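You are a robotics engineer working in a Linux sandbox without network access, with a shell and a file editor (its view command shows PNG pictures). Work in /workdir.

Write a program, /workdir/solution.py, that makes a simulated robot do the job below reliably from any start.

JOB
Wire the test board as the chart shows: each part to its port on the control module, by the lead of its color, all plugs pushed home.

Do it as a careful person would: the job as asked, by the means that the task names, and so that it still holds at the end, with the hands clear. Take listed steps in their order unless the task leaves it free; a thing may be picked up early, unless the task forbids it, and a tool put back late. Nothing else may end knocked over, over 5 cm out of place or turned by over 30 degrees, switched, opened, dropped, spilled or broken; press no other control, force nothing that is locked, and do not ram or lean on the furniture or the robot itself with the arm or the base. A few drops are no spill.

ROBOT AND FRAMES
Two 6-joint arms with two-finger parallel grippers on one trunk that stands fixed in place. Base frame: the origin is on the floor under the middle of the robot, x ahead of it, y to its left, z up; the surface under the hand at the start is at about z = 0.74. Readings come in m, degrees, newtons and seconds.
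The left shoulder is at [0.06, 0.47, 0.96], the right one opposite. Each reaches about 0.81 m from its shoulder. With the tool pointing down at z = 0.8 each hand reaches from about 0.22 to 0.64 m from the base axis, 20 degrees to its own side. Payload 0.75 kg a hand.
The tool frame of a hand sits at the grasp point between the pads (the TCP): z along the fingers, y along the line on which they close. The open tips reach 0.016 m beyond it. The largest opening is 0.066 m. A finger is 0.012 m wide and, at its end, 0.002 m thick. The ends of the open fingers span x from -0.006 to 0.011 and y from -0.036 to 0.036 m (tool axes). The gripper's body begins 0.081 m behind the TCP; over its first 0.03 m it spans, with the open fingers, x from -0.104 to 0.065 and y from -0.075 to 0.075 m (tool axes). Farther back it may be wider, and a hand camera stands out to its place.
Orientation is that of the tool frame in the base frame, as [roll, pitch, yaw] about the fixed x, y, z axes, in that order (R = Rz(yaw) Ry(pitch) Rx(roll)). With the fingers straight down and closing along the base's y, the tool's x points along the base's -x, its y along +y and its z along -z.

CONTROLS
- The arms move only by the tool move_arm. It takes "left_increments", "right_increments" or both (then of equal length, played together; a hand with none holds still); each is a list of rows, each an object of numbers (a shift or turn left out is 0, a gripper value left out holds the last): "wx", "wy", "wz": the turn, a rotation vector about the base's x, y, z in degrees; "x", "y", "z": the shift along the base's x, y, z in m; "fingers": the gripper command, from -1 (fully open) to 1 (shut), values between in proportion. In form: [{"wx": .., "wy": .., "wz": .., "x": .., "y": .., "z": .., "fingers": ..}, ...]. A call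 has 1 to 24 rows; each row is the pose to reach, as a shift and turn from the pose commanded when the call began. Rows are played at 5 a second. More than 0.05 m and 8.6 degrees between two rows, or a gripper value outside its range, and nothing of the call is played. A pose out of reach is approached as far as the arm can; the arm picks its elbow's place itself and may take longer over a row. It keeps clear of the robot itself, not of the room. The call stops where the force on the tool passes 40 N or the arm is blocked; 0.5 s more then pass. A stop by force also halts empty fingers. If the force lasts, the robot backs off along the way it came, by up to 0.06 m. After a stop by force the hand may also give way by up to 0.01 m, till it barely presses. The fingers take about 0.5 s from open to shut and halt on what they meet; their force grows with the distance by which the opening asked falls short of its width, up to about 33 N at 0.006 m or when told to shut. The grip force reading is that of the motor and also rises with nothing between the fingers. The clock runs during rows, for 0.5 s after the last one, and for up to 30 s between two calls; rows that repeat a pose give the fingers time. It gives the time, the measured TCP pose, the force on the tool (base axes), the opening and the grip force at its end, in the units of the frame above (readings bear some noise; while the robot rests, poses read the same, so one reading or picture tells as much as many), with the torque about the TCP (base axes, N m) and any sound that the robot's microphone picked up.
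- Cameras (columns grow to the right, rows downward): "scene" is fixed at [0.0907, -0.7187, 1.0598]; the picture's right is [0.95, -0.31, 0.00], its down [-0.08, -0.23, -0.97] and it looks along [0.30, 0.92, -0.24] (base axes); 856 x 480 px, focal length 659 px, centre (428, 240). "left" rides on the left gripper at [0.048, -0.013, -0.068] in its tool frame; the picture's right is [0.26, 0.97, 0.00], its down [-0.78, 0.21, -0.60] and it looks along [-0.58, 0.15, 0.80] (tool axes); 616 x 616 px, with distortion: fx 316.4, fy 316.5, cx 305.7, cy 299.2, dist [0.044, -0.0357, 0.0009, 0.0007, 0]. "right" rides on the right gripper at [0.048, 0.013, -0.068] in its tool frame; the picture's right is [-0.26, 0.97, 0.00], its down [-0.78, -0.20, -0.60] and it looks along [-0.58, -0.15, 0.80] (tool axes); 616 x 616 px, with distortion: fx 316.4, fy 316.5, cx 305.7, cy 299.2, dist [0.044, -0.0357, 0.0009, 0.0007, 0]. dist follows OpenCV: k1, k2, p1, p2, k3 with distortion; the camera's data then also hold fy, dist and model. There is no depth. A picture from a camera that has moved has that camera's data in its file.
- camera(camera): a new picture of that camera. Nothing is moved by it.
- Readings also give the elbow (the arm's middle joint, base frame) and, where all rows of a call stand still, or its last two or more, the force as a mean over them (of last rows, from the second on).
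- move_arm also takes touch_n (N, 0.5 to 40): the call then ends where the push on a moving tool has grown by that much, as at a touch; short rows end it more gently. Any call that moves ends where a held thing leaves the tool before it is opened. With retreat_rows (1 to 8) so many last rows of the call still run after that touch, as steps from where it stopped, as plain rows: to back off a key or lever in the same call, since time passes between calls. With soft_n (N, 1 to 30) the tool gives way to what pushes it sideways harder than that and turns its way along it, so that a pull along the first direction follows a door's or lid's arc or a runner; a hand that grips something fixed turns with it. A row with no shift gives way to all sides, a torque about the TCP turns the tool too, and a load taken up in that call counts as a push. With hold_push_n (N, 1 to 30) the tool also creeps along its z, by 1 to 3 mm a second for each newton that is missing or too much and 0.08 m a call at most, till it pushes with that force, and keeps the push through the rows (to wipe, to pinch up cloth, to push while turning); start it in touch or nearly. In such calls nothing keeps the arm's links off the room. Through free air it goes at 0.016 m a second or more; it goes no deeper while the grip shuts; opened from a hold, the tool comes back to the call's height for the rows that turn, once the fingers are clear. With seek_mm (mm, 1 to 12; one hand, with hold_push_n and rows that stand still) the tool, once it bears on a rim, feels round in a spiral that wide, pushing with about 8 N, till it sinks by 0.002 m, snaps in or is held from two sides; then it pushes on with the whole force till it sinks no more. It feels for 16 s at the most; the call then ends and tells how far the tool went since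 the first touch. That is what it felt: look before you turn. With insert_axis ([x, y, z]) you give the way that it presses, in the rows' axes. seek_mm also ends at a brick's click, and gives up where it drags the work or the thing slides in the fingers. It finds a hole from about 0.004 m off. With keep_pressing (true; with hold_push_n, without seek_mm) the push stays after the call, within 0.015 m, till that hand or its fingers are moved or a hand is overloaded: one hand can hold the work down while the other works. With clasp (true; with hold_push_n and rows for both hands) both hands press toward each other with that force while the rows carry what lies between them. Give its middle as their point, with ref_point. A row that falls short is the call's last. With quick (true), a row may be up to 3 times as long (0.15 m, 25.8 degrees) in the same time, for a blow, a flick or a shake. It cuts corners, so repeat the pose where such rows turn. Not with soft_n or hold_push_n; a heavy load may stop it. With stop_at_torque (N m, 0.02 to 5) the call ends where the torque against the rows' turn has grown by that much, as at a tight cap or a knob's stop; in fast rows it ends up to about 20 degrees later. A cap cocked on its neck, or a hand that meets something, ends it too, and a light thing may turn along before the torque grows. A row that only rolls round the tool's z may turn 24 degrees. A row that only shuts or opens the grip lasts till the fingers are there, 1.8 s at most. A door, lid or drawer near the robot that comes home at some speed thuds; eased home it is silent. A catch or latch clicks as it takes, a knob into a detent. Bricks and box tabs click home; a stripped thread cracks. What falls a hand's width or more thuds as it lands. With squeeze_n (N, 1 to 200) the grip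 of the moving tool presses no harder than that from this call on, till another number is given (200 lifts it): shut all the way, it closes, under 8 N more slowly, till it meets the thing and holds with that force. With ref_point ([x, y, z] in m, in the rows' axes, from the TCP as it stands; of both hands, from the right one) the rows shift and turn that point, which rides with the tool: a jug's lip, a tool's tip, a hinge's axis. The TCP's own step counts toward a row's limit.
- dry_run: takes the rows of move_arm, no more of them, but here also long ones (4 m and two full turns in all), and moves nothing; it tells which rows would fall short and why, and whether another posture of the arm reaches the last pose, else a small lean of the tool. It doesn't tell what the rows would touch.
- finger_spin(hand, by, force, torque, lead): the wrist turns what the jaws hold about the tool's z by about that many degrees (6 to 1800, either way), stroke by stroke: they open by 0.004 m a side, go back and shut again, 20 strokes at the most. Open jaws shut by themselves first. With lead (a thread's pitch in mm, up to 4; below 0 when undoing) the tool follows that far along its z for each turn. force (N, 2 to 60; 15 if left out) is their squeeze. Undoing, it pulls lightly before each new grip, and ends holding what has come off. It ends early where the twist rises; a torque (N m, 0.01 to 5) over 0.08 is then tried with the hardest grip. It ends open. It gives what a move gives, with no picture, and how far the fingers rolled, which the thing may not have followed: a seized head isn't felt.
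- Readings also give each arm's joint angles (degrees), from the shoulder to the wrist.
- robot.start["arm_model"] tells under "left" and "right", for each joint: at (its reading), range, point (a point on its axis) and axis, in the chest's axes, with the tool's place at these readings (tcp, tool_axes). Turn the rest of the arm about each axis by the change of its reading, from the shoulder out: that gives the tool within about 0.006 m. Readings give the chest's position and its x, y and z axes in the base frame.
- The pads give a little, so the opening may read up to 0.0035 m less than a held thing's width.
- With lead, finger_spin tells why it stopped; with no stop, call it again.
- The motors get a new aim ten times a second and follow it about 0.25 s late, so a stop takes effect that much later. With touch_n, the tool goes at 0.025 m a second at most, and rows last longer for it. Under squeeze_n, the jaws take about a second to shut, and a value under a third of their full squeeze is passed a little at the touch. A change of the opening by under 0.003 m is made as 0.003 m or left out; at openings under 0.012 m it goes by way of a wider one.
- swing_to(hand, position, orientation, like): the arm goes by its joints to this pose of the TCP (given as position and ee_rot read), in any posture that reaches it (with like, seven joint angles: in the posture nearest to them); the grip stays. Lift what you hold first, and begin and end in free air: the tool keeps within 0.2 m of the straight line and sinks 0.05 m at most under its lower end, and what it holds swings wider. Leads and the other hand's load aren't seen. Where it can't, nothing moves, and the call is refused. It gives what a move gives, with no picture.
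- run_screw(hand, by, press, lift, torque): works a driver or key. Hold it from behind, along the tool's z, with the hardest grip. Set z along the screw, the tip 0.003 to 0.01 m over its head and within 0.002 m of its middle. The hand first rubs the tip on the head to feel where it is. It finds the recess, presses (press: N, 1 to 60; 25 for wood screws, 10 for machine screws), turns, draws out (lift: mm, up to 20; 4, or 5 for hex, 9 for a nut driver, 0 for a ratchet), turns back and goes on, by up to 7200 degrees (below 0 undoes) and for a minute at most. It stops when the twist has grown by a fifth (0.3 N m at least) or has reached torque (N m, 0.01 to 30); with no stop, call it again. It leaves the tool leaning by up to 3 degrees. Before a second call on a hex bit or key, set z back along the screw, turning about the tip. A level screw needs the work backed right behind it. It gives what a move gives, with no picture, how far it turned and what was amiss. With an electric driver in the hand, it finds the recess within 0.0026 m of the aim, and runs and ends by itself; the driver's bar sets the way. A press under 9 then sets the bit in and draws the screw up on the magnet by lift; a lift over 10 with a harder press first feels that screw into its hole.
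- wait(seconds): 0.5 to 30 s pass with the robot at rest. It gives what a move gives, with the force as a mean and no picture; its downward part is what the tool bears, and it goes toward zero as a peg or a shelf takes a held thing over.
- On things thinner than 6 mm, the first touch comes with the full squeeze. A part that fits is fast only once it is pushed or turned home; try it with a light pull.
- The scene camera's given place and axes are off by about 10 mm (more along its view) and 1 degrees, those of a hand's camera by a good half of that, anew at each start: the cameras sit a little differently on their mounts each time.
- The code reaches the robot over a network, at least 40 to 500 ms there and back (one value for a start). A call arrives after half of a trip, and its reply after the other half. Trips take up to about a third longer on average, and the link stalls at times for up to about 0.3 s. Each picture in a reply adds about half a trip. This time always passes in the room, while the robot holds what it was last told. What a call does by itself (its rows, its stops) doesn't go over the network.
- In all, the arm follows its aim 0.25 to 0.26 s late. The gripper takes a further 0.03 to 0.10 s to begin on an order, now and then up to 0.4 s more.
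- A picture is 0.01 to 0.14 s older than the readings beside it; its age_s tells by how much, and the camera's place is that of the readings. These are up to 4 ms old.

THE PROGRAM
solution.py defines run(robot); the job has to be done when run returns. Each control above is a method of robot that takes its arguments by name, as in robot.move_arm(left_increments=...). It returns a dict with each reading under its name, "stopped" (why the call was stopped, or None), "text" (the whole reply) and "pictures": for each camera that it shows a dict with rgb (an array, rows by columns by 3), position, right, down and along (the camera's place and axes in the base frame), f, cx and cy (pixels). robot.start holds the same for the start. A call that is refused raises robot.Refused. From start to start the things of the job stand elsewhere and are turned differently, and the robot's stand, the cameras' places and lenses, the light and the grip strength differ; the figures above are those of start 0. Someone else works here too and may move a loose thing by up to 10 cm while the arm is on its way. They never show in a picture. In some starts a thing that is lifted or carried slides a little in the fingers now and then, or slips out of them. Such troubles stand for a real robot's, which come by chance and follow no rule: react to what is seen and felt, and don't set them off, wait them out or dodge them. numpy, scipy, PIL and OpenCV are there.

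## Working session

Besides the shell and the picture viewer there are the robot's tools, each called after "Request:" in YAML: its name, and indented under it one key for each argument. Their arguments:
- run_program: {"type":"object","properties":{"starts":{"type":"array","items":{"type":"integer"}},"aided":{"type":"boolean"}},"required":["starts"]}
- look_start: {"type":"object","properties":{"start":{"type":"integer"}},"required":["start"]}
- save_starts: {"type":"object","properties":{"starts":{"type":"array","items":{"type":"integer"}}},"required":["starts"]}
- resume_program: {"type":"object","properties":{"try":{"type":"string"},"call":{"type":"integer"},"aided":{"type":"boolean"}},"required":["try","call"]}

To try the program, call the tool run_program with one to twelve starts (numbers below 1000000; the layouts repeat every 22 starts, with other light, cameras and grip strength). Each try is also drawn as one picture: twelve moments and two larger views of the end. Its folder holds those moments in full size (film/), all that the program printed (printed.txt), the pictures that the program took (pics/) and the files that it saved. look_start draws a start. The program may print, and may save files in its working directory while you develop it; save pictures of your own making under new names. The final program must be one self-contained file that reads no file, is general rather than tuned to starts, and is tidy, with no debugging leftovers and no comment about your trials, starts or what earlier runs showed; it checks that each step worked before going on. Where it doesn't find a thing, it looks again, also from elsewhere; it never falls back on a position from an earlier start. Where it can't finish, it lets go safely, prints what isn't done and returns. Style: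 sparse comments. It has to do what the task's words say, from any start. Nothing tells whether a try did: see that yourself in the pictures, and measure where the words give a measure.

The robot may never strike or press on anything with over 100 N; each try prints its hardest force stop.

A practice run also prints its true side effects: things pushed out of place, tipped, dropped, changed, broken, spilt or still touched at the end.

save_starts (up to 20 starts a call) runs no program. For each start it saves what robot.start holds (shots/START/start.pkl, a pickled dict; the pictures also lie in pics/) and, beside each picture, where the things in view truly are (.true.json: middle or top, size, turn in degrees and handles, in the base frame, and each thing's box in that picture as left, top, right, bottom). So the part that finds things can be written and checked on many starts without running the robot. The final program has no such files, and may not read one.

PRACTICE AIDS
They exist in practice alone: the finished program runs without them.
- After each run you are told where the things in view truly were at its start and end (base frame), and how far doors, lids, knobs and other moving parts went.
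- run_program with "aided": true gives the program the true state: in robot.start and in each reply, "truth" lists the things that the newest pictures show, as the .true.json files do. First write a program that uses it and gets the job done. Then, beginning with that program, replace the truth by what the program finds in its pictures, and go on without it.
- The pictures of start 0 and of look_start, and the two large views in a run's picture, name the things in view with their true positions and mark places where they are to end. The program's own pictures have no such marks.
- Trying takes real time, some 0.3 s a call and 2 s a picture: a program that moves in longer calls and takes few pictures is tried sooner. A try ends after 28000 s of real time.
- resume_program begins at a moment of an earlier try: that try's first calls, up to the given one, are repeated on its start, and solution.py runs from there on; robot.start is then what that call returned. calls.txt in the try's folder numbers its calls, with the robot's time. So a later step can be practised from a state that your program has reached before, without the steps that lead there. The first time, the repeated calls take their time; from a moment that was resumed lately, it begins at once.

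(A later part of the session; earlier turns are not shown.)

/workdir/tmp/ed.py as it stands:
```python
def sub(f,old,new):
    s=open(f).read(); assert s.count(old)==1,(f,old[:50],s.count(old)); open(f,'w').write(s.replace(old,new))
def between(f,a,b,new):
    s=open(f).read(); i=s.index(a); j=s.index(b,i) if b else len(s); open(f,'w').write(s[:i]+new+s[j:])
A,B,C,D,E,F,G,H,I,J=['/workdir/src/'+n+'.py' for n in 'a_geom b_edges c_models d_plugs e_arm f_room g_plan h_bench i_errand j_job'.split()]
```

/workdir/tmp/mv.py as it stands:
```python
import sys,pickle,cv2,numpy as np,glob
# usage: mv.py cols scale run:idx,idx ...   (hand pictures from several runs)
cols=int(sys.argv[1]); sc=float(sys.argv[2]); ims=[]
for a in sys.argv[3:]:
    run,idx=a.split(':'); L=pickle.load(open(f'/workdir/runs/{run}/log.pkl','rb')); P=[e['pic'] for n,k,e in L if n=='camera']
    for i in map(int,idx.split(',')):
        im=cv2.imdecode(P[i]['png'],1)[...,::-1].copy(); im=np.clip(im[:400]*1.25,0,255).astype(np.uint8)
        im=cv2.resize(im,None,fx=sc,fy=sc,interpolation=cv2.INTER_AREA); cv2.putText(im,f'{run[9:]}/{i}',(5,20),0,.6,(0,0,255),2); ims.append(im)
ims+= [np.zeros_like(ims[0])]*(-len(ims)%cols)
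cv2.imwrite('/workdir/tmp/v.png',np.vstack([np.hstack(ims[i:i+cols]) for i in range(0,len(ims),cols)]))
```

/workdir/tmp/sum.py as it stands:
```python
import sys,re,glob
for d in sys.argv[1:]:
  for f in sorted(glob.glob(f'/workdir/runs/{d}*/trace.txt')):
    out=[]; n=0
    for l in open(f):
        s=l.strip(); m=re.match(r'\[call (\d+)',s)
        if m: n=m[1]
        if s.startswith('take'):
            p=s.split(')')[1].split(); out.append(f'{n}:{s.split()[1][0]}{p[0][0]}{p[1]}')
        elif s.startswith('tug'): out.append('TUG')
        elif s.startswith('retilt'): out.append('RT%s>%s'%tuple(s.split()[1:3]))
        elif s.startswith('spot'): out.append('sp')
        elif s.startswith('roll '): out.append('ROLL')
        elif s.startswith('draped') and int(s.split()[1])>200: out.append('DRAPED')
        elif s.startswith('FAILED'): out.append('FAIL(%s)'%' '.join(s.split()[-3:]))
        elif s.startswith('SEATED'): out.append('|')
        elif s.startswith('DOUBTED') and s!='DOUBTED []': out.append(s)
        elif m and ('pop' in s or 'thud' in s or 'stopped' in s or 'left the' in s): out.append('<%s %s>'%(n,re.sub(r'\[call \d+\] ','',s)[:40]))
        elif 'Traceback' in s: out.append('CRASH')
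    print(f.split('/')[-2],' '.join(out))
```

Request:
run_program:
  starts: [1,3,4,6,7,9,10,11,19,21]
  aided: true

```text
start 1: the program ran to its end; ended at 802 s after 427 calls; force stops 0; side effects: none; picture: runs/017_start1/film.png
truly, at the start (base frame, m): yellow lead middle [0.324, 0.208, 0.743]; yellow plug middle [0.344, 0.412, 0.748], turned -4.0 degrees; yellow plug middle [0.29, 0.005, 0.748], turned 168.0 degrees; red lead middle [0.309, 0.049, 0.745]; red plug middle [0.291, 0.253, 0.748], turned 12.0 degrees; red plug middle [0.302, -0.157, 0.748], turned 176.0 degrees; white lead middle [0.433, 0.205, 0.743]; white plug middle [0.486, 0.403, 0.748], turned -14.0 degrees; white plug middle [0.412, 0.004, 0.748], turned -176.0 degrees; blue lead middle [0.379, 0.054, 0.743]; blue plug middle [0.406, 0.258, 0.748], turned -6.0 degrees; blue plug middle [0.359, -0.151, 0.748], turned 173.0 degrees; green lead middle [0.429, 0.139, 0.745]; green plug middle [0.413, 0.345, 0.748], turned 1.0 degrees; green plug middle [0.454, -0.065, 0.748], turned -174.0 degrees; thumb nut middle [0.56, 0.591, 0.864], turned -90.0 degrees
truly, at the end (base frame, m): yellow lead middle [0.46, 0.064, 0.796]; yellow plug middle [0.54, 0.041, 0.78], turned -93.0 degrees; yellow plug middle [0.541, -0.024, 0.78], turned -93.0 degrees; red lead middle [0.444, 0.233, 0.766]; red plug middle [0.541, 0.345, 0.78], turned -90.0 degrees; red plug middle [0.541, 0.12, 0.78], turned -90.0 degrees; white lead middle [0.448, -0.039, 0.759]; white plug middle [0.541, 0.08, 0.78], turned -90.0 degrees; white plug middle [0.541, -0.155, 0.78], turned -90.0 degrees; blue lead middle [0.432, 0.237, 0.76]; blue plug middle [0.541, 0.265, 0.78], turned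 -90.0 degrees; blue plug middle [0.541, 0.2, 0.78], turned -89.0 degrees; green lead middle [0.451, 0.032, 0.761]; green plug middle [0.541, 0.16, 0.78], turned -90.0 degrees; green plug middle [0.541, -0.09, 0.78], turned -90.0 degrees; thumb nut middle [0.56, 0.591, 0.864], turned -90.0 degrees
All ten plugs are home.
FAILED yellow port 5 the fingers did not get down ; FAILED yellow port 5 the fingers did not get down ; FAILED yellow port 5 the fingers did not close on the right thing

start 3: the program ran to its end; ended at 764 s after 433 calls; force stops 0; side effects: none; picture: runs/017_start3/film.png
truly, at the start (base frame, m): yellow lead middle [0.243, -0.018, 0.743]; yellow plug middle [0.246, 0.188, 0.748], turned -1.0 degrees; yellow plug middle [0.24, -0.224, 0.748], turned 179.0 degrees; red lead middle [0.287, 0.132, 0.743]; red plug middle [0.269, 0.337, 0.748], turned 5.0 degrees; red plug middle [0.304, -0.073, 0.748], turned -175.0 degrees; white lead middle [0.322, -0.032, 0.743]; white plug middle [0.306, 0.173, 0.748], turned 5.0 degrees; white plug middle [0.338, -0.237, 0.748], turned -175.0 degrees; blue lead middle [0.356, 0.042, 0.743]; blue plug middle [0.343, 0.247, 0.748], turned 3.0 degrees; blue plug middle [0.37, -0.164, 0.748], turned -176.0 degrees; green lead middle [0.375, -0.021, 0.743]; green plug middle [0.358, 0.184, 0.748], turned 4.0 degrees; green plug middle [0.392, -0.226, 0.748], turned -175.0 degrees; thumb nut middle [0.51, 0.491, 0.864], turned -90.0 degrees
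truly, at the end (base frame, m): yellow lead middle [0.382, -0.1, 0.76]; yellow plug middle [0.491, -0.06, 0.78], turned -90.0 degrees; yellow plug middle [0.491, -0.125, 0.78], turned -90.0 degrees; red lead middle [0.394, 0.136, 0.765]; red plug middle [0.491, 0.245, 0.78], turned -90.0 degrees; red plug middle [0.491, 0.02, 0.78], turned -91.0 degrees; white lead middle [0.398, -0.14, 0.759]; white plug middle [0.491, -0.02, 0.78], turned -90.0 degrees; white plug middle [0.491, -0.255, 0.78], turned -90.0 degrees; blue lead middle [0.382, 0.133, 0.759]; blue plug middle [0.491, 0.165, 0.78], turned -91.0 degrees; blue plug middle [0.491, 0.1, 0.78], turned -90.0 degrees; green lead middle [0.402, -0.067, 0.759]; green plug middle [0.491, 0.06, 0.78], turned -90.0 degrees; green plug middle [0.491, -0.19, 0.78], turned -91.0 degrees; thumb nut middle [0.51, 0.491, 0.864], turned -90.0 degrees
All ten plugs are home.

start 4: the program ran to its end; ended at 783 s after 412 calls; force stops 0; side effects: none; picture: runs/017_start4/film.png
truly, at the start (base frame, m): yellow lead middle [0.237, 0.12, 0.743]; yellow plug middle [0.227, 0.325, 0.748], turned 4.0 degrees; yellow plug middle [0.235, -0.087, 0.748], turned 177.0 degrees; red lead middle [0.26, 0.019, 0.743]; red plug middle [0.267, 0.225, 0.748], turned -1.0 degrees; red plug middle [0.251, -0.186, 0.748], turned 178.0 degrees; white lead middle [0.301, 0.097, 0.743]; white plug middle [0.266, 0.3, 0.748], turned 13.0 degrees; white plug middle [0.334, -0.107, 0.748], turned -170.0 degrees; blue lead middle [0.346, -0.006, 0.743]; blue plug middle [0.346, 0.2, 0.748], turned 0.0 degrees; blue plug middle [0.346, -0.212, 0.748], turned 180.0 degrees; green lead middle [0.423, -0.023,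 0.743]; green plug middle [0.411, 0.183, 0.748], turned 3.0 degrees; green plug middle [0.434, -0.228, 0.748], turned -177.0 degrees; scaled impeller middle [0.495, 0.45, 0.752], turned -70.0 degrees
truly, at the end (base frame, m): yellow lead middle [0.382, -0.047, 0.76]; yellow plug middle [0.491, -0.01, 0.78], turned -89.0 degrees; yellow plug middle [0.491, -0.075, 0.78], turned -89.0 degrees; red lead middle [0.395, 0.186, 0.765]; red plug middle [0.491, 0.295, 0.78], turned -90.0 degrees; red plug middle [0.491, 0.07, 0.78], turned -90.0 degrees; white lead middle [0.398, -0.091, 0.759]; white plug middle [0.491, 0.03, 0.78], turned -90.0 degrees; white plug middle [0.491, -0.205, 0.78], turned -90.0 degrees; blue lead middle [0.382, 0.186, 0.759]; blue plug middle [0.491, 0.215, 0.78], turned -91.0 degrees; blue plug middle [0.491, 0.15, 0.78], turned -89.0 degrees; green lead middle [0.402, -0.017, 0.759]; green plug middle [0.491, 0.11, 0.78], turned -90.0 degrees; green plug middle [0.491, -0.14, 0.78], turned -91.0 degrees; thumb nut middle [0.51, 0.541, 0.864], turned -90.0 degrees
All ten plugs are home.

start 6: the program ran to its end; ended at 708 s after 412 calls; force stops 0; side effects: none; picture: runs/017_start6/film.png
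truly, at the start (base frame, m): yellow lead middle [0.286, 0.003, 0.743]; yellow plug middle [0.27, 0.208, 0.748], turned 4.0 degrees; yellow plug middle [0.302, -0.202, 0.748], turned -176.0 degrees; red lead middle [0.382, 0.154, 0.743]; red plug middle [0.412, 0.358, 0.748], turned -8.0 degrees; red plug middle [0.353, -0.05, 0.748], turned 172.0 degrees; white lead middle [0.387, 0.03, 0.743]; white plug middle [0.408, 0.235, 0.748], turned -8.0 degrees; white plug middle [0.373, -0.175, 0.748], turned 177.0 degrees; blue lead middle [0.427, 0.06, 0.743]; blue plug middle [0.427, 0.266, 0.748], turned 0.0 degrees; blue plug middle [0.427, -0.146, 0.748], turned -180.0 degrees; green lead middle [0.474, 0.019, 0.743]; green plug middle [0.472, 0.225, 0.748], turned 0.0 degrees; green plug middle [0.475, -0.187, 0.748], turned -180.0 degrees; thumb nut middle [0.56, 0.541, 0.864], turned -90.0 degrees
truly, at the end (base frame, m): yellow lead middle [0.432, -0.052, 0.76]; yellow plug middle [0.541, -0.011, 0.78], turned -87.0 degrees; yellow plug middle [0.541, -0.075, 0.78], turned -89.0 degrees; red lead middle [0.446, 0.186, 0.759]; red plug middle [0.541, 0.295, 0.78], turned -90.0 degrees; red plug middle [0.541, 0.07, 0.78], turned -90.0 degrees; white lead middle [0.448, -0.086, 0.759]; white plug middle [0.541, 0.03, 0.78], turned -91.0 degrees; white plug middle [0.541, -0.205, 0.78], turned -91.0 degrees; blue lead middle [0.431, 0.175, 0.76]; blue plug middle [0.54, 0.215, 0.78], turned -91.0 degrees; blue plug middle [0.541, 0.15, 0.78], turned -90.0 degrees; green lead middle [0.452, -0.018, 0.758]; green plug middle [0.541, 0.11, 0.78], turned -89.0 degrees; green plug middle [0.541, -0.14, 0.78], turned -90.0 degrees; thumb nut middle [0.56, 0.541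, 0.864], turned -90.0 degrees
All ten plugs are home.

start 7: the program ran to its end; ended at 828 s after 460 calls; force stops 1, the hardest at 40 N; side effects: none; picture: runs/017_start7/film.png
truly, at the start (base frame, m): yellow lead middle [0.34, 0.228, 0.743]; yellow plug middle [0.37, 0.431, 0.748], turned -7.0 degrees; yellow plug middle [0.305, 0.024, 0.748], turned 172.0 degrees; red lead middle [0.339, 0.067, 0.744]; red plug middle [0.292, 0.267, 0.748], turned 12.0 degrees; red plug middle [0.353, -0.134, 0.748], turned 171.0 degrees; white lead middle [0.371, 0.123, 0.745]; white plug middle [0.376, 0.322, 0.748], turned 14.0 degrees; white plug middle [0.323, -0.075, 0.748], turned 169.0 degrees; blue lead middle [0.415, 0.166, 0.743]; blue plug middle [0.43, 0.372, 0.748], turned -4.0 degrees; blue plug middle [0.4, -0.039, 0.748], turned 176.0 degrees; green lead middle [0.46, 0.077, 0.743]; green plug middle [0.466, 0.283, 0.748], turned -2.0 degrees; green plug middle [0.454, -0.129, 0.748], turned 178.0 degrees; thumb nut middle [0.56, 0.641, 0.864], turned -90.0 degrees
truly, at the end (base frame, m): yellow lead middle [0.484, 0.121, 0.776]; yellow plug middle [0.541, 0.091, 0.78], turned -92.0 degrees; yellow plug middle [0.54, 0.026, 0.78], turned -93.0 degrees; red lead middle [0.447, 0.295, 0.764]; red plug middle [0.541, 0.395, 0.78], turned -90.0 degrees; red plug middle [0.541, 0.17, 0.78], turned -90.0 degrees; white lead middle [0.449, 0.009, 0.758]; white plug middle [0.541, 0.13, 0.78], turned -90.0 degrees; white plug middle [0.541, -0.105, 0.78], turned -90.0 degrees; blue lead middle [0.432, 0.281, 0.758]; blue plug middle [0.541, 0.315, 0.78], turned -91.0 degrees; blue plug middle [0.541, 0.25, 0.78], turned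 -90.0 degrees; green lead middle [0.457, 0.076, 0.755]; green plug middle [0.541, 0.21, 0.78], turned -90.0 degrees; green plug middle [0.541, -0.04, 0.78], turned -91.0 degrees; thumb nut middle [0.56, 0.641, 0.864], turned -90.0 degrees
All ten plugs are home.
FAILED green wash motor the plug slipped out ; FAILED green wash motor the fingers did not close on the right thing ; FAILED green wash motor the fingers did not close on the right thing ; FAILED green wash motor the fingers did not close on the right thing ; FAILED green wash motor the fingers did not close on the right thing ; FAILED green wash motor the fingers did not close on the right thing

start 9: the program ran to its end; ended at 1673 s after 913 calls; force stops 0; side effects: none; picture: runs/017_start9/film.png
truly, at the start (base frame, m): yellow lead middle [0.248, 0.178, 0.744]; yellow plug middle [0.245, 0.384, 0.748], turned 0.0 degrees; yellow plug middle [0.245, -0.028, 0.748], turned 177.0 degrees; red lead middle [0.251, 0.103, 0.743]; red plug middle [0.283, 0.307, 0.748], turned -9.0 degrees; red plug middle [0.221, -0.101, 0.748], turned 174.0 degrees; white lead middle [0.357, 0.214, 0.743]; white plug middle [0.359, 0.42, 0.748], turned -1.0 degrees; white plug middle [0.354, 0.008, 0.748], turned 179.0 degrees; blue lead middle [0.374, 0.066, 0.743]; blue plug middle [0.388, 0.272, 0.748], turned -4.0 degrees; blue plug middle [0.361, -0.14, 0.748], turned 176.0 degrees; green lead middle [0.426, 0.177, 0.743]; green plug middle [0.437, 0.383, 0.748], turned -3.0 degrees; green plug middle [0.416, -0.029, 0.748], turned 177.0 degrees; thumb nut middle [0.51, 0.641, 0.864], turned -90.0 degrees
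truly, at the end (base frame, m): yellow lead middle [0.36, 0.135, 0.758]; yellow plug middle [0.326, 0.219, 0.75], turned 147.0 degrees; yellow plug middle [0.491, 0.024, 0.78], turned -88.0 degrees; red lead middle [0.394, 0.285, 0.765]; red plug middle [0.491, 0.17, 0.78], turned -90.0 degrees; white lead middle [0.398, 0.016, 0.771]; white plug middle [0.491, 0.13, 0.78], turned -90.0 degrees; white plug middle [0.491, -0.105, 0.78], turned -90.0 degrees; blue lead middle [0.381, 0.283, 0.759]; blue plug middle [0.491, 0.25, 0.78], turned -90.0 degrees; green lead middle [0.401, 0.084, 0.758]; green plug middle [0.491, 0.21, 0.78], turned -90.0 degrees; green plug middle [0.49, -0.039, 0.78], turned -93.0 degrees; thumb nut middle [0.51, 0.641, 0.864], turned -90.0 degrees; scaled impeller middle [0.495, 0.55, 0.752], turned -70.0 degrees; pump housing middle [0.496, 0.695, 0.851], turned -90.0 degrees
Not done: yellow to port 5
FAILED yellow port 5 the cable can't be reached ; FAILED yellow port 5 the fingers did not get down ; FAILED yellow port 5 the cable can't be reached ; FAILED yellow port 5 the cable can't be reached ; FAILED yellow port 5 the fingers did not get down ; FAILED yellow port 5 the fingers did not get down ; FAILED yellow port 5 the cable can't be reached ; FAILED yellow port 5 the fingers did not get down ; FAILED yellow port 5 the cable can't be reached ; FAILED yellow port 5 the fingers did not get down ; FAILED yellow port 5 the cable can't be reached ; FAILED yellow port 5 the cable can't be

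start 10: the program ran to its end; ended at 1206 s after 588 calls; force stops 0; side effects: none; picture: runs/017_start10/film.png
truly, at the start (base frame, m): yellow lead middle [0.289, 0.075, 0.744]; yellow plug middle [0.248, 0.275, 0.748], turned 17.0 degrees; yellow plug middle [0.354, -0.116, 0.748], turned -151.0 degrees; red lead middle [0.259, -0.036, 0.743]; red plug middle [0.267, 0.17, 0.748], turned -5.0 degrees; red plug middle [0.251, -0.241, 0.748], turned 178.0 degrees; white lead middle [0.321, -0.015, 0.743]; white plug middle [0.306, 0.188, 0.748], turned 11.0 degrees; white plug middle [0.319, -0.22, 0.748], turned -177.0 degrees; blue lead middle [0.353, 0.051, 0.743]; blue plug middle [0.308, 0.252, 0.748], turned 18.0 degrees; blue plug middle [0.394, -0.151, 0.748], turned -168.0 degrees; green lead middle [0.42, -0.061, 0.743]; green plug middle [0.411, 0.145, 0.748], turned 2.0 degrees; green plug middle [0.429, -0.267, 0.748], turned -178.0 degrees; wiring chart middle [0.731, -0.008, 0.873], turned -97.0 degrees
truly, at the end (base frame, m): yellow lead middle [0.381, -0.095, 0.761]; yellow plug middle [0.491, -0.06, 0.78], turned -90.0 degrees; yellow plug middle [0.491, -0.125, 0.78], turned -89.0 degrees; red lead middle [0.395, 0.137, 0.762]; red plug middle [0.491, 0.245, 0.78], turned -90.0 degrees; red plug middle [0.49, 0.02, 0.78], turned -91.0 degrees; white lead middle [0.398, -0.14, 0.759]; white plug middle [0.491, -0.02, 0.78], turned -90.0 degrees; white plug middle [0.491, -0.255, 0.78], turned -91.0 degrees; blue lead middle [0.399, 0.111, 0.761]; blue plug middle [0.49, 0.165, 0.779], turned -90.0 degrees; blue plug middle [0.491, 0.1, 0.779], turned -90.0 degrees; green lead middle [0.428, -0.036, 0.765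]; green plug middle [0.49, 0.061, 0.78], turned -93.0 degrees; green plug middle [0.491, -0.19, 0.78], turned -91.0 degrees
All ten plugs are home.
FAILED blue port 1 the fingers did not close on the right thing ; FAILED blue port 1 the fingers did not close on the right thing ; FAILED blue port 1 the fingers did not close on the right thing ; FAILED blue port 1 the cable can't be reached ; FAILED blue port 1 the plug was not where it had been seen ; FAILED blue port 1 the plug was not where it had been seen ; FAILED blue port 1 the cable can't be reached ; FAILED blue port 1 the plug was not where it had been seen ; FAILED yellow port 5 the fingers did not get down ; FAILED blue port 1 the plug was not where it had been seen ; FAILED blu

start 11: the program ran to its end; ended at 775 s after 376 calls; force stops 0; side effects: none; picture: runs/017_start11/film.png
truly, at the start (base frame, m): yellow lead middle [0.248, 0.047, 0.743]; yellow plug middle [0.234, 0.252, 0.748], turned 4.0 degrees; yellow plug middle [0.261, -0.159, 0.748], turned -176.0 degrees; red lead middle [0.305, 0.201, 0.743]; red plug middle [0.316, 0.407, 0.748], turned -3.0 degrees; red plug middle [0.294, -0.005, 0.748], turned 177.0 degrees; white lead middle [0.326, 0.059, 0.743]; white plug middle [0.339, 0.264, 0.748], turned -4.0 degrees; white plug middle [0.312, -0.147, 0.748], turned 176.0 degrees; blue lead middle [0.381, 0.165, 0.743]; blue plug middle [0.379, 0.371, 0.748], turned 1.0 degrees; blue plug middle [0.383, -0.041, 0.748], turned -179.0 degrees; green lead middle [0.427, 0.184, 0.743]; green plug middle [0.42, 0.39, 0.748], turned 2.0 degrees; green plug middle [0.435, -0.022, 0.748], turned -178.0 degrees; thumb nut middle [0.51, 0.591, 0.864], turned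 -90.0 degrees
truly, at the end (base frame, m): yellow lead middle [0.382, 0.0, 0.76]; yellow plug middle [0.491, 0.04, 0.78], turned -90.0 degrees; yellow plug middle [0.491, -0.025, 0.78], turned -88.0 degrees; red lead middle [0.395, 0.235, 0.764]; red plug middle [0.491, 0.345, 0.78], turned -89.0 degrees; red plug middle [0.491, 0.12, 0.78], turned -90.0 degrees; white lead middle [0.397, -0.041, 0.76]; white plug middle [0.491, 0.08, 0.78], turned -89.0 degrees; white plug middle [0.491, -0.155, 0.78], turned -90.0 degrees; blue lead middle [0.393, 0.204, 0.76]; blue plug middle [0.491, 0.265, 0.78], turned -90.0 degrees; blue plug middle [0.491, 0.2, 0.78], turned -90.0 degrees; green lead middle [0.404, 0.045, 0.761]; green plug middle [0.491, 0.16, 0.78], turned -91.0 degrees; green plug middle [0.491, -0.089, 0.78], turned -92.0 degrees; thumb nut middle [0.51, 0.591, 0.864], turned -90.0 degrees
All ten plugs are home.

start 19: the program ran to its end; ended at 776 s after 405 calls; force stops 0; side effects: none; picture: runs/017_start19/film.png
truly, at the start (base frame, m): yellow lead middle [0.317, 0.012, 0.743]; yellow plug middle [0.289, 0.216, 0.748], turned 8.0 degrees; yellow plug middle [0.345, -0.192, 0.748], turned -172.0 degrees; red lead middle [0.372, -0.034, 0.743]; red plug middle [0.339, 0.169, 0.748], turned 9.0 degrees; red plug middle [0.404, -0.238, 0.748], turned -171.0 degrees; white lead middle [0.378, 0.108, 0.744]; white plug middle [0.387, 0.314, 0.748], turned -3.0 degrees; white plug middle [0.362, -0.097, 0.748], turned 173.0 degrees; blue lead middle [0.429, 0.125, 0.743]; blue plug middle [0.423, 0.331, 0.748], turned 2.0 degrees; blue plug middle [0.436, -0.081, 0.748], turned -178.0 degrees; green lead middle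 [0.482, 0.03, 0.743]; green plug middle [0.487, 0.236, 0.748], turned -2.0 degrees; green plug middle [0.476, -0.176, 0.748], turned 178.0 degrees; scaled impeller middle [0.545, 0.45, 0.752], turned -70.0 degrees
truly, at the end (base frame, m): yellow lead middle [0.432, -0.051, 0.76]; yellow plug middle [0.541, -0.01, 0.78], turned -89.0 degrees; yellow plug middle [0.541, -0.075, 0.78], turned -89.0 degrees; red lead middle [0.446, 0.186, 0.759]; red plug middle [0.541, 0.07, 0.78], turned -90.0 degrees; white lead middle [0.448, -0.088, 0.759]; white plug middle [0.54, 0.031, 0.779], turned -93.0 degrees; white plug middle [0.541, -0.205, 0.78], turned -91.0 degrees; blue lead middle [0.489, 0.119, 0.762]; blue plug middle [0.541, 0.215, 0.78], turned -89.0 degrees; blue plug middle [0.541, 0.15, 0.78], turned -90.0 degrees; green lead middle [0.453, -0.016, 0.756]; green plug middle [0.541, 0.11, 0.78], turned -90.0 degrees; green plug middle [0.541, -0.14, 0.78], turned -91.0 degrees
All ten plugs are home.
FAILED blue port 1 the fingers did not get down

start 21: the program ran to its end; ended at 1009 s after 514 calls; force stops 1, the hardest at 40 N; side effects: none; picture: runs/017_start21/film.png
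truly, at the start (base frame, m): yellow lead middle [0.279, 0.239, 0.743]; yellow plug middle [0.312, 0.439, 0.748], turned -2.0 degrees; yellow plug middle [0.263, 0.039, 0.748], turned -170.0 degrees; red lead middle [0.271, 0.081, 0.744]; red plug middle [0.246, 0.285, 0.748], turned 13.0 degrees; red plug middle [0.278, -0.125, 0.748], turned -179.0 degrees; white lead middle [0.308, 0.181, 0.744]; white plug middle [0.262, 0.38, 0.748], turned 20.0 degrees; white plug middle [0.336, -0.023, 0.748], turned -172.0 degrees; blue lead middle [0.384, 0.286, 0.744]; blue plug middle [0.399, 0.492, 0.748], turned -4.0 degrees; blue plug middle [0.368, 0.081, 0.748], turned 174.0 degrees; green lead middle [0.379, 0.135, 0.743]; green plug middle [0.333, 0.336, 0.748], turned 13.0 degrees; green plug middle [0.425, -0.066, 0.748], turned -167.0 degrees; thumb nut middle [0.51, 0.641, 0.864], turned -90.0 degrees
truly, at the end (base frame, m): yellow lead middle [0.424, 0.12, 0.765]; yellow plug middle [0.491, 0.09, 0.78], turned -91.0 degrees; yellow plug middle [0.491, 0.026, 0.78], turned -92.0 degrees; red lead middle [0.412, 0.275, 0.771]; red plug middle [0.49, 0.395, 0.78], turned -91.0 degrees; red plug middle [0.491, 0.17, 0.78], turned 90.0 degrees; white lead middle [0.398, 0.012, 0.757]; white plug middle [0.491, 0.13, 0.78], turned -89.0 degrees; white plug middle [0.491, -0.105, 0.78], turned -90.0 degrees; blue lead middle [0.395, 0.247, 0.768]; blue plug middle [0.491, 0.315, 0.78], turned -90.0 degrees; blue plug middle [0.491, 0.25, 0.78], turned -91.0 degrees; green lead middle [0.405, 0.083, 0.755]; green plug middle [0.491, 0.21, 0.78], turned -90.0 degrees; green plug middle [0.491, -0.04, 0.78], turned -90.0 degrees; thumb nut middle [0.51, 0.641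, 0.864], turned -90.0 degrees
All ten plugs are home.
FAILED red heater the fingers did not close on the right thing
```

```bash
cd /workdir; python3 tmp/sum.py 017 | sed 's/FAIL(the right thing)/F:w/g; s/FAIL(not get down)/F:d/g; s/FAIL(can.t be reached)/F:r/g; s/FAIL(had been seen)/F:s/g' | cut -c1-1100
```

```text
017_start1 42:wr-20 sp RT-20>20 | 76:wl30 | 105:gr0 sp RT-4>25 | 139:gl20 | 164:bl20 | 191:bl20 | 217:yr-5 sp RT-6>40 | 254:yl40 F:d 264:yl40 F:d 274:yl0 TUG 284:yl0 sp RT-19>40 sp RT55>40 F:w 311:yl-20 sp RT-23>40 sp RT32>40 | 355:rl10 | 381:rl20 |
017_start10 46:gr20 | 72:gl20 | 97:bl20 | 123:br20 F:w 134:br-10 TUG 148:bl35 F:w 161:br-10 sp 176:bl40 sp RT40>20 F:w 200:bl30 F:r 204:bl10 F:s 212:bl30 F:s 220:bl40 F:r 226:bl40 F:s 233:wr20 | 259:wr40 | 285:yr20 | 311:yl20 F:d 321:yl-10 sp 336:yr20 | 364:rr40 sp 381:rl10 | 407:rl40 <430 stopped in row 8 (left hand): the arm wa> <431 stopped in row 8 (left hand): the arm wa> <432 heard: snap | stopped in row 8 (left han> | 460:bl35 F:s 468:bl40 F:s 474:bl30 F:r 484:bl10 F:r 490:bl10 TUG 502:bl20 F:s 510:bl25 F:s 516:bl40 TUG 528:bl10 sp ROLL ROLL ROLL ROLL 543:bl10 |
017_start11 40:gr-15 sp RT-18>20 | 74:gl20 | 99:bl20 | 128:bl20 TUG 141:bl20 | 167:wr20 | 193:wl20 | 220:rl20 | 246:rl20 | 272:yN{} TUG 283:yN{} TUG 294:yr35 | 320:yN{} TUG 330:yl25 |
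017_start19 46:gr15 | 71:gl25 | 96:bl20 | 122:br5 sp 137:br-15 sp 155:bl20 F:d 166:bl40 | 192:wr20 | 218:wl20 sp RT18>40 <248 stopped in row 9 (left hand): the arm wa> <249 heard: snap | stopped in row 8 (left han> | 255:rl20 | 281:rl40 | 308:yr30 | 335:yl20 sp 350:yr20 sp RT20>40 |
017_start21 41:bl20 | 66:bl20 | 93:gr0 sp RT0>35 | 127:gl20 DRAPED <153 stopped in row 9 (left hand): the force > sp RT22>20 | 181:wr10 | 208:wN{} TUG 218:wl20 | 246:yN{} TUG 256:yl40 DRAPED DRAPED DRAPED sp RT35>40 | 300:yl20 | 335:rl20 sp ROLL ROLL ROLL ROLL 353:rl20 sp ROLL ROLL ROLL ROLL 371:rl20 F:w 382:rl10 | 408:rl20 sp ROLL ROLL ROLL ROLL 422:rl20 sp ROLL ROLL ROLL ROLL 437:rl20 sp ROLL ROLL ROLL ROLL 451:rl20 sp ROLL ROLL ROLL ROLL 466:rl20 |
017_start3 40:gr20 | 66:gl20 | 91:bl20 sp 148:bl20 | 176:br20 sp 192:bl20 | 219:wr20 | 244:wr40 | 271:rl25 | 297:rl40 | 323:yN{} TUG 333:yr10 | 360:yN{} TUG 370:yl20 sp 385:yr20 |
017_start4 46:gr20 | 72:gl20 | 97:bl20 | 123:bl40 sp RT42>20 | 158:wr20 | 184:wl30 | 223:rl-5 | 248:rl20 | 275:yN{} TUG 287:yl20 sp 304:yr-10 sp RT-12>20 | 340:yl20 sp 355:yr15 sp RT16>40 <384 stopped in row 7 (right hand): the arm w> <385 heard: snap | stopped in row 8 (right ha> |
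017_start6 46:gr15 | 73:gl20 | 98:bl20 | 152:br15 sp 167:bl20 | 194:wr20 | 220:wl20 sp RT21>40 sp RT40>40 | 261:rl20 | 287:rl35 | 314:yr35 | 340:yl10 sp 355:yr20 sp RT20>40 <384 stopped in row 9 (right hand): the arm w> <385 heard: snap | stopped in row 8 (right ha> |
017_start7 48:gr10 sp RT9>40 sp RT54>40 <86 stopped in row 3 (right hand): the force> FAIL(plug slipped out) 90:gN{} TUG F:w 102:gN{} TUG F:w 115:gN{} TUG F:w 128:gN{} TUG F:w 141:gN{} TUG F:w 153:gN{} TUG 164:gr40 | 192:gl20 | 218:bl20 | 243:bl20 | 269:wr20 | 295:wl20 | 320:yl40 <344 heard: snap | stopped in row 9 (left han> | 352:yl30 | 378:rl20 | 405:rl20 sp RT6>20 |
017_start9 42:gr-10 sp RT-10>30 <72 heard: snap | stopped in row 9 (right ha> | 79:gl20 | 104:bl20 | 129:bl20 | 154:wr-5 sp RT-6>20 | 192:wl20 | 217:rl10 | 242:rl20 | 273:yl0 sp ROLL ROLL ROLL ROLL 291:yl30 sp ROLL ROLL ROLL ROLL 309:yl30 | 336:yl10 sp ROLL ROLL ROLL ROLL 356:yl20 sp ROLL ROLL ROLL ROLL 374:yl20 sp ROLL ROLL ROLL ROLL 392:yl20 sp ROLL ROLL ROLL ROLL 411:yl20 sp ROLL ROLL ROLL ROLL 428:yl20 sp ROLL ROLL ROLL ROLL 446:yl20 sp ROLL ROLL ROLL ROLL 461:yl20 sp ROLL ROLL ROLL ROLL 478:yl20 F:r 486:yl20 F:d 518:yN{} F:r 520:yN{} F:r 522:yl15 F:d 534:yl25 F:d 546:yl10 F:r 550:yl10 F:d 562:yl25 F:r 570:yl25 F:d 582:yl-20 F:r 590:yl-20 F:r 618:yl15 F:d 630:yl25 F:d 642:yl10 F:r 646:yl10 F:d 658:yl25 F:d 670:yl-20 F:r 674:yl-20 F:r 682:yl-20 F:r 690:yl-20 F:r 698:yl-20 F:d 730:yN{} F:r 732:yl15 sp ROLL ROLL ROLL ROLL 750:yl20 sp ROLL ROLL ROLL ROLL 769:yl20 sp ROLL ROLL ROLL ROLL 787:yl20 sp ROLL ROLL ROLL ROLL 805:yl20 sp ROLL ROLL ROLL ROLL 823:yl20 sp ROLL ROLL ROLL ROLL 841:yl20 sp ROLL ROLL ROLL ROLL 859:yl20 sp ROLL ROLL ROLL ROLL 877:yl20 sp ROLL ROLL ROLL ROLL
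```

```bash
cd /workdir; wc -l src/* solution.py; ls; ls tmp
```

```text
   117 src/a_geom.py
   179 src/b_edges.py
   167 src/c_models.py
   257 src/d_plugs.py
   150 src/e_arm.py
    71 src/f_room.py
   172 src/g_plan.py
   153 src/h_bench.py
   408 src/i_errand.py
    79 src/j_job.py
  1795 solution.py
  3548 total
__pycache__
old
pics
runs
shots
solution.py
src
start0
tmp
a.py
b.py
ba.pkl
ba.py
build.sh
cal.pkl
cal1.py
cal2.py
cams0.pkl
close.pkl
core.py
crop.py
ds.py
ed.py
fing.py
fing2.py
h1.py
h2.py
h3.py
h4.py
hooks.py
keep.pkl
kfit.py
kfit2.py
kfit3.py
kin.py
lag.pkl
lag.py
lag2.py
lag3.py
lag4.py
layouts.pkl
logv.py
m1.py
mkstate.py
mont.py
mont2.py
mv.py
o2.txt
ord.py
pg.py
plot.py
reach.py
scene0.png
scene1.png
scene2.png
scene3.png
snap.py
solution_010.py
state.py
sum.py
t1.py
t_held.py
topv.py
tr.py
u.py
v.png
x_body.py
x_cal.py
x_enter.py
x_ins.py
xlib.py
z.png
z0.png
z3.png
z5.png
z8.png
```

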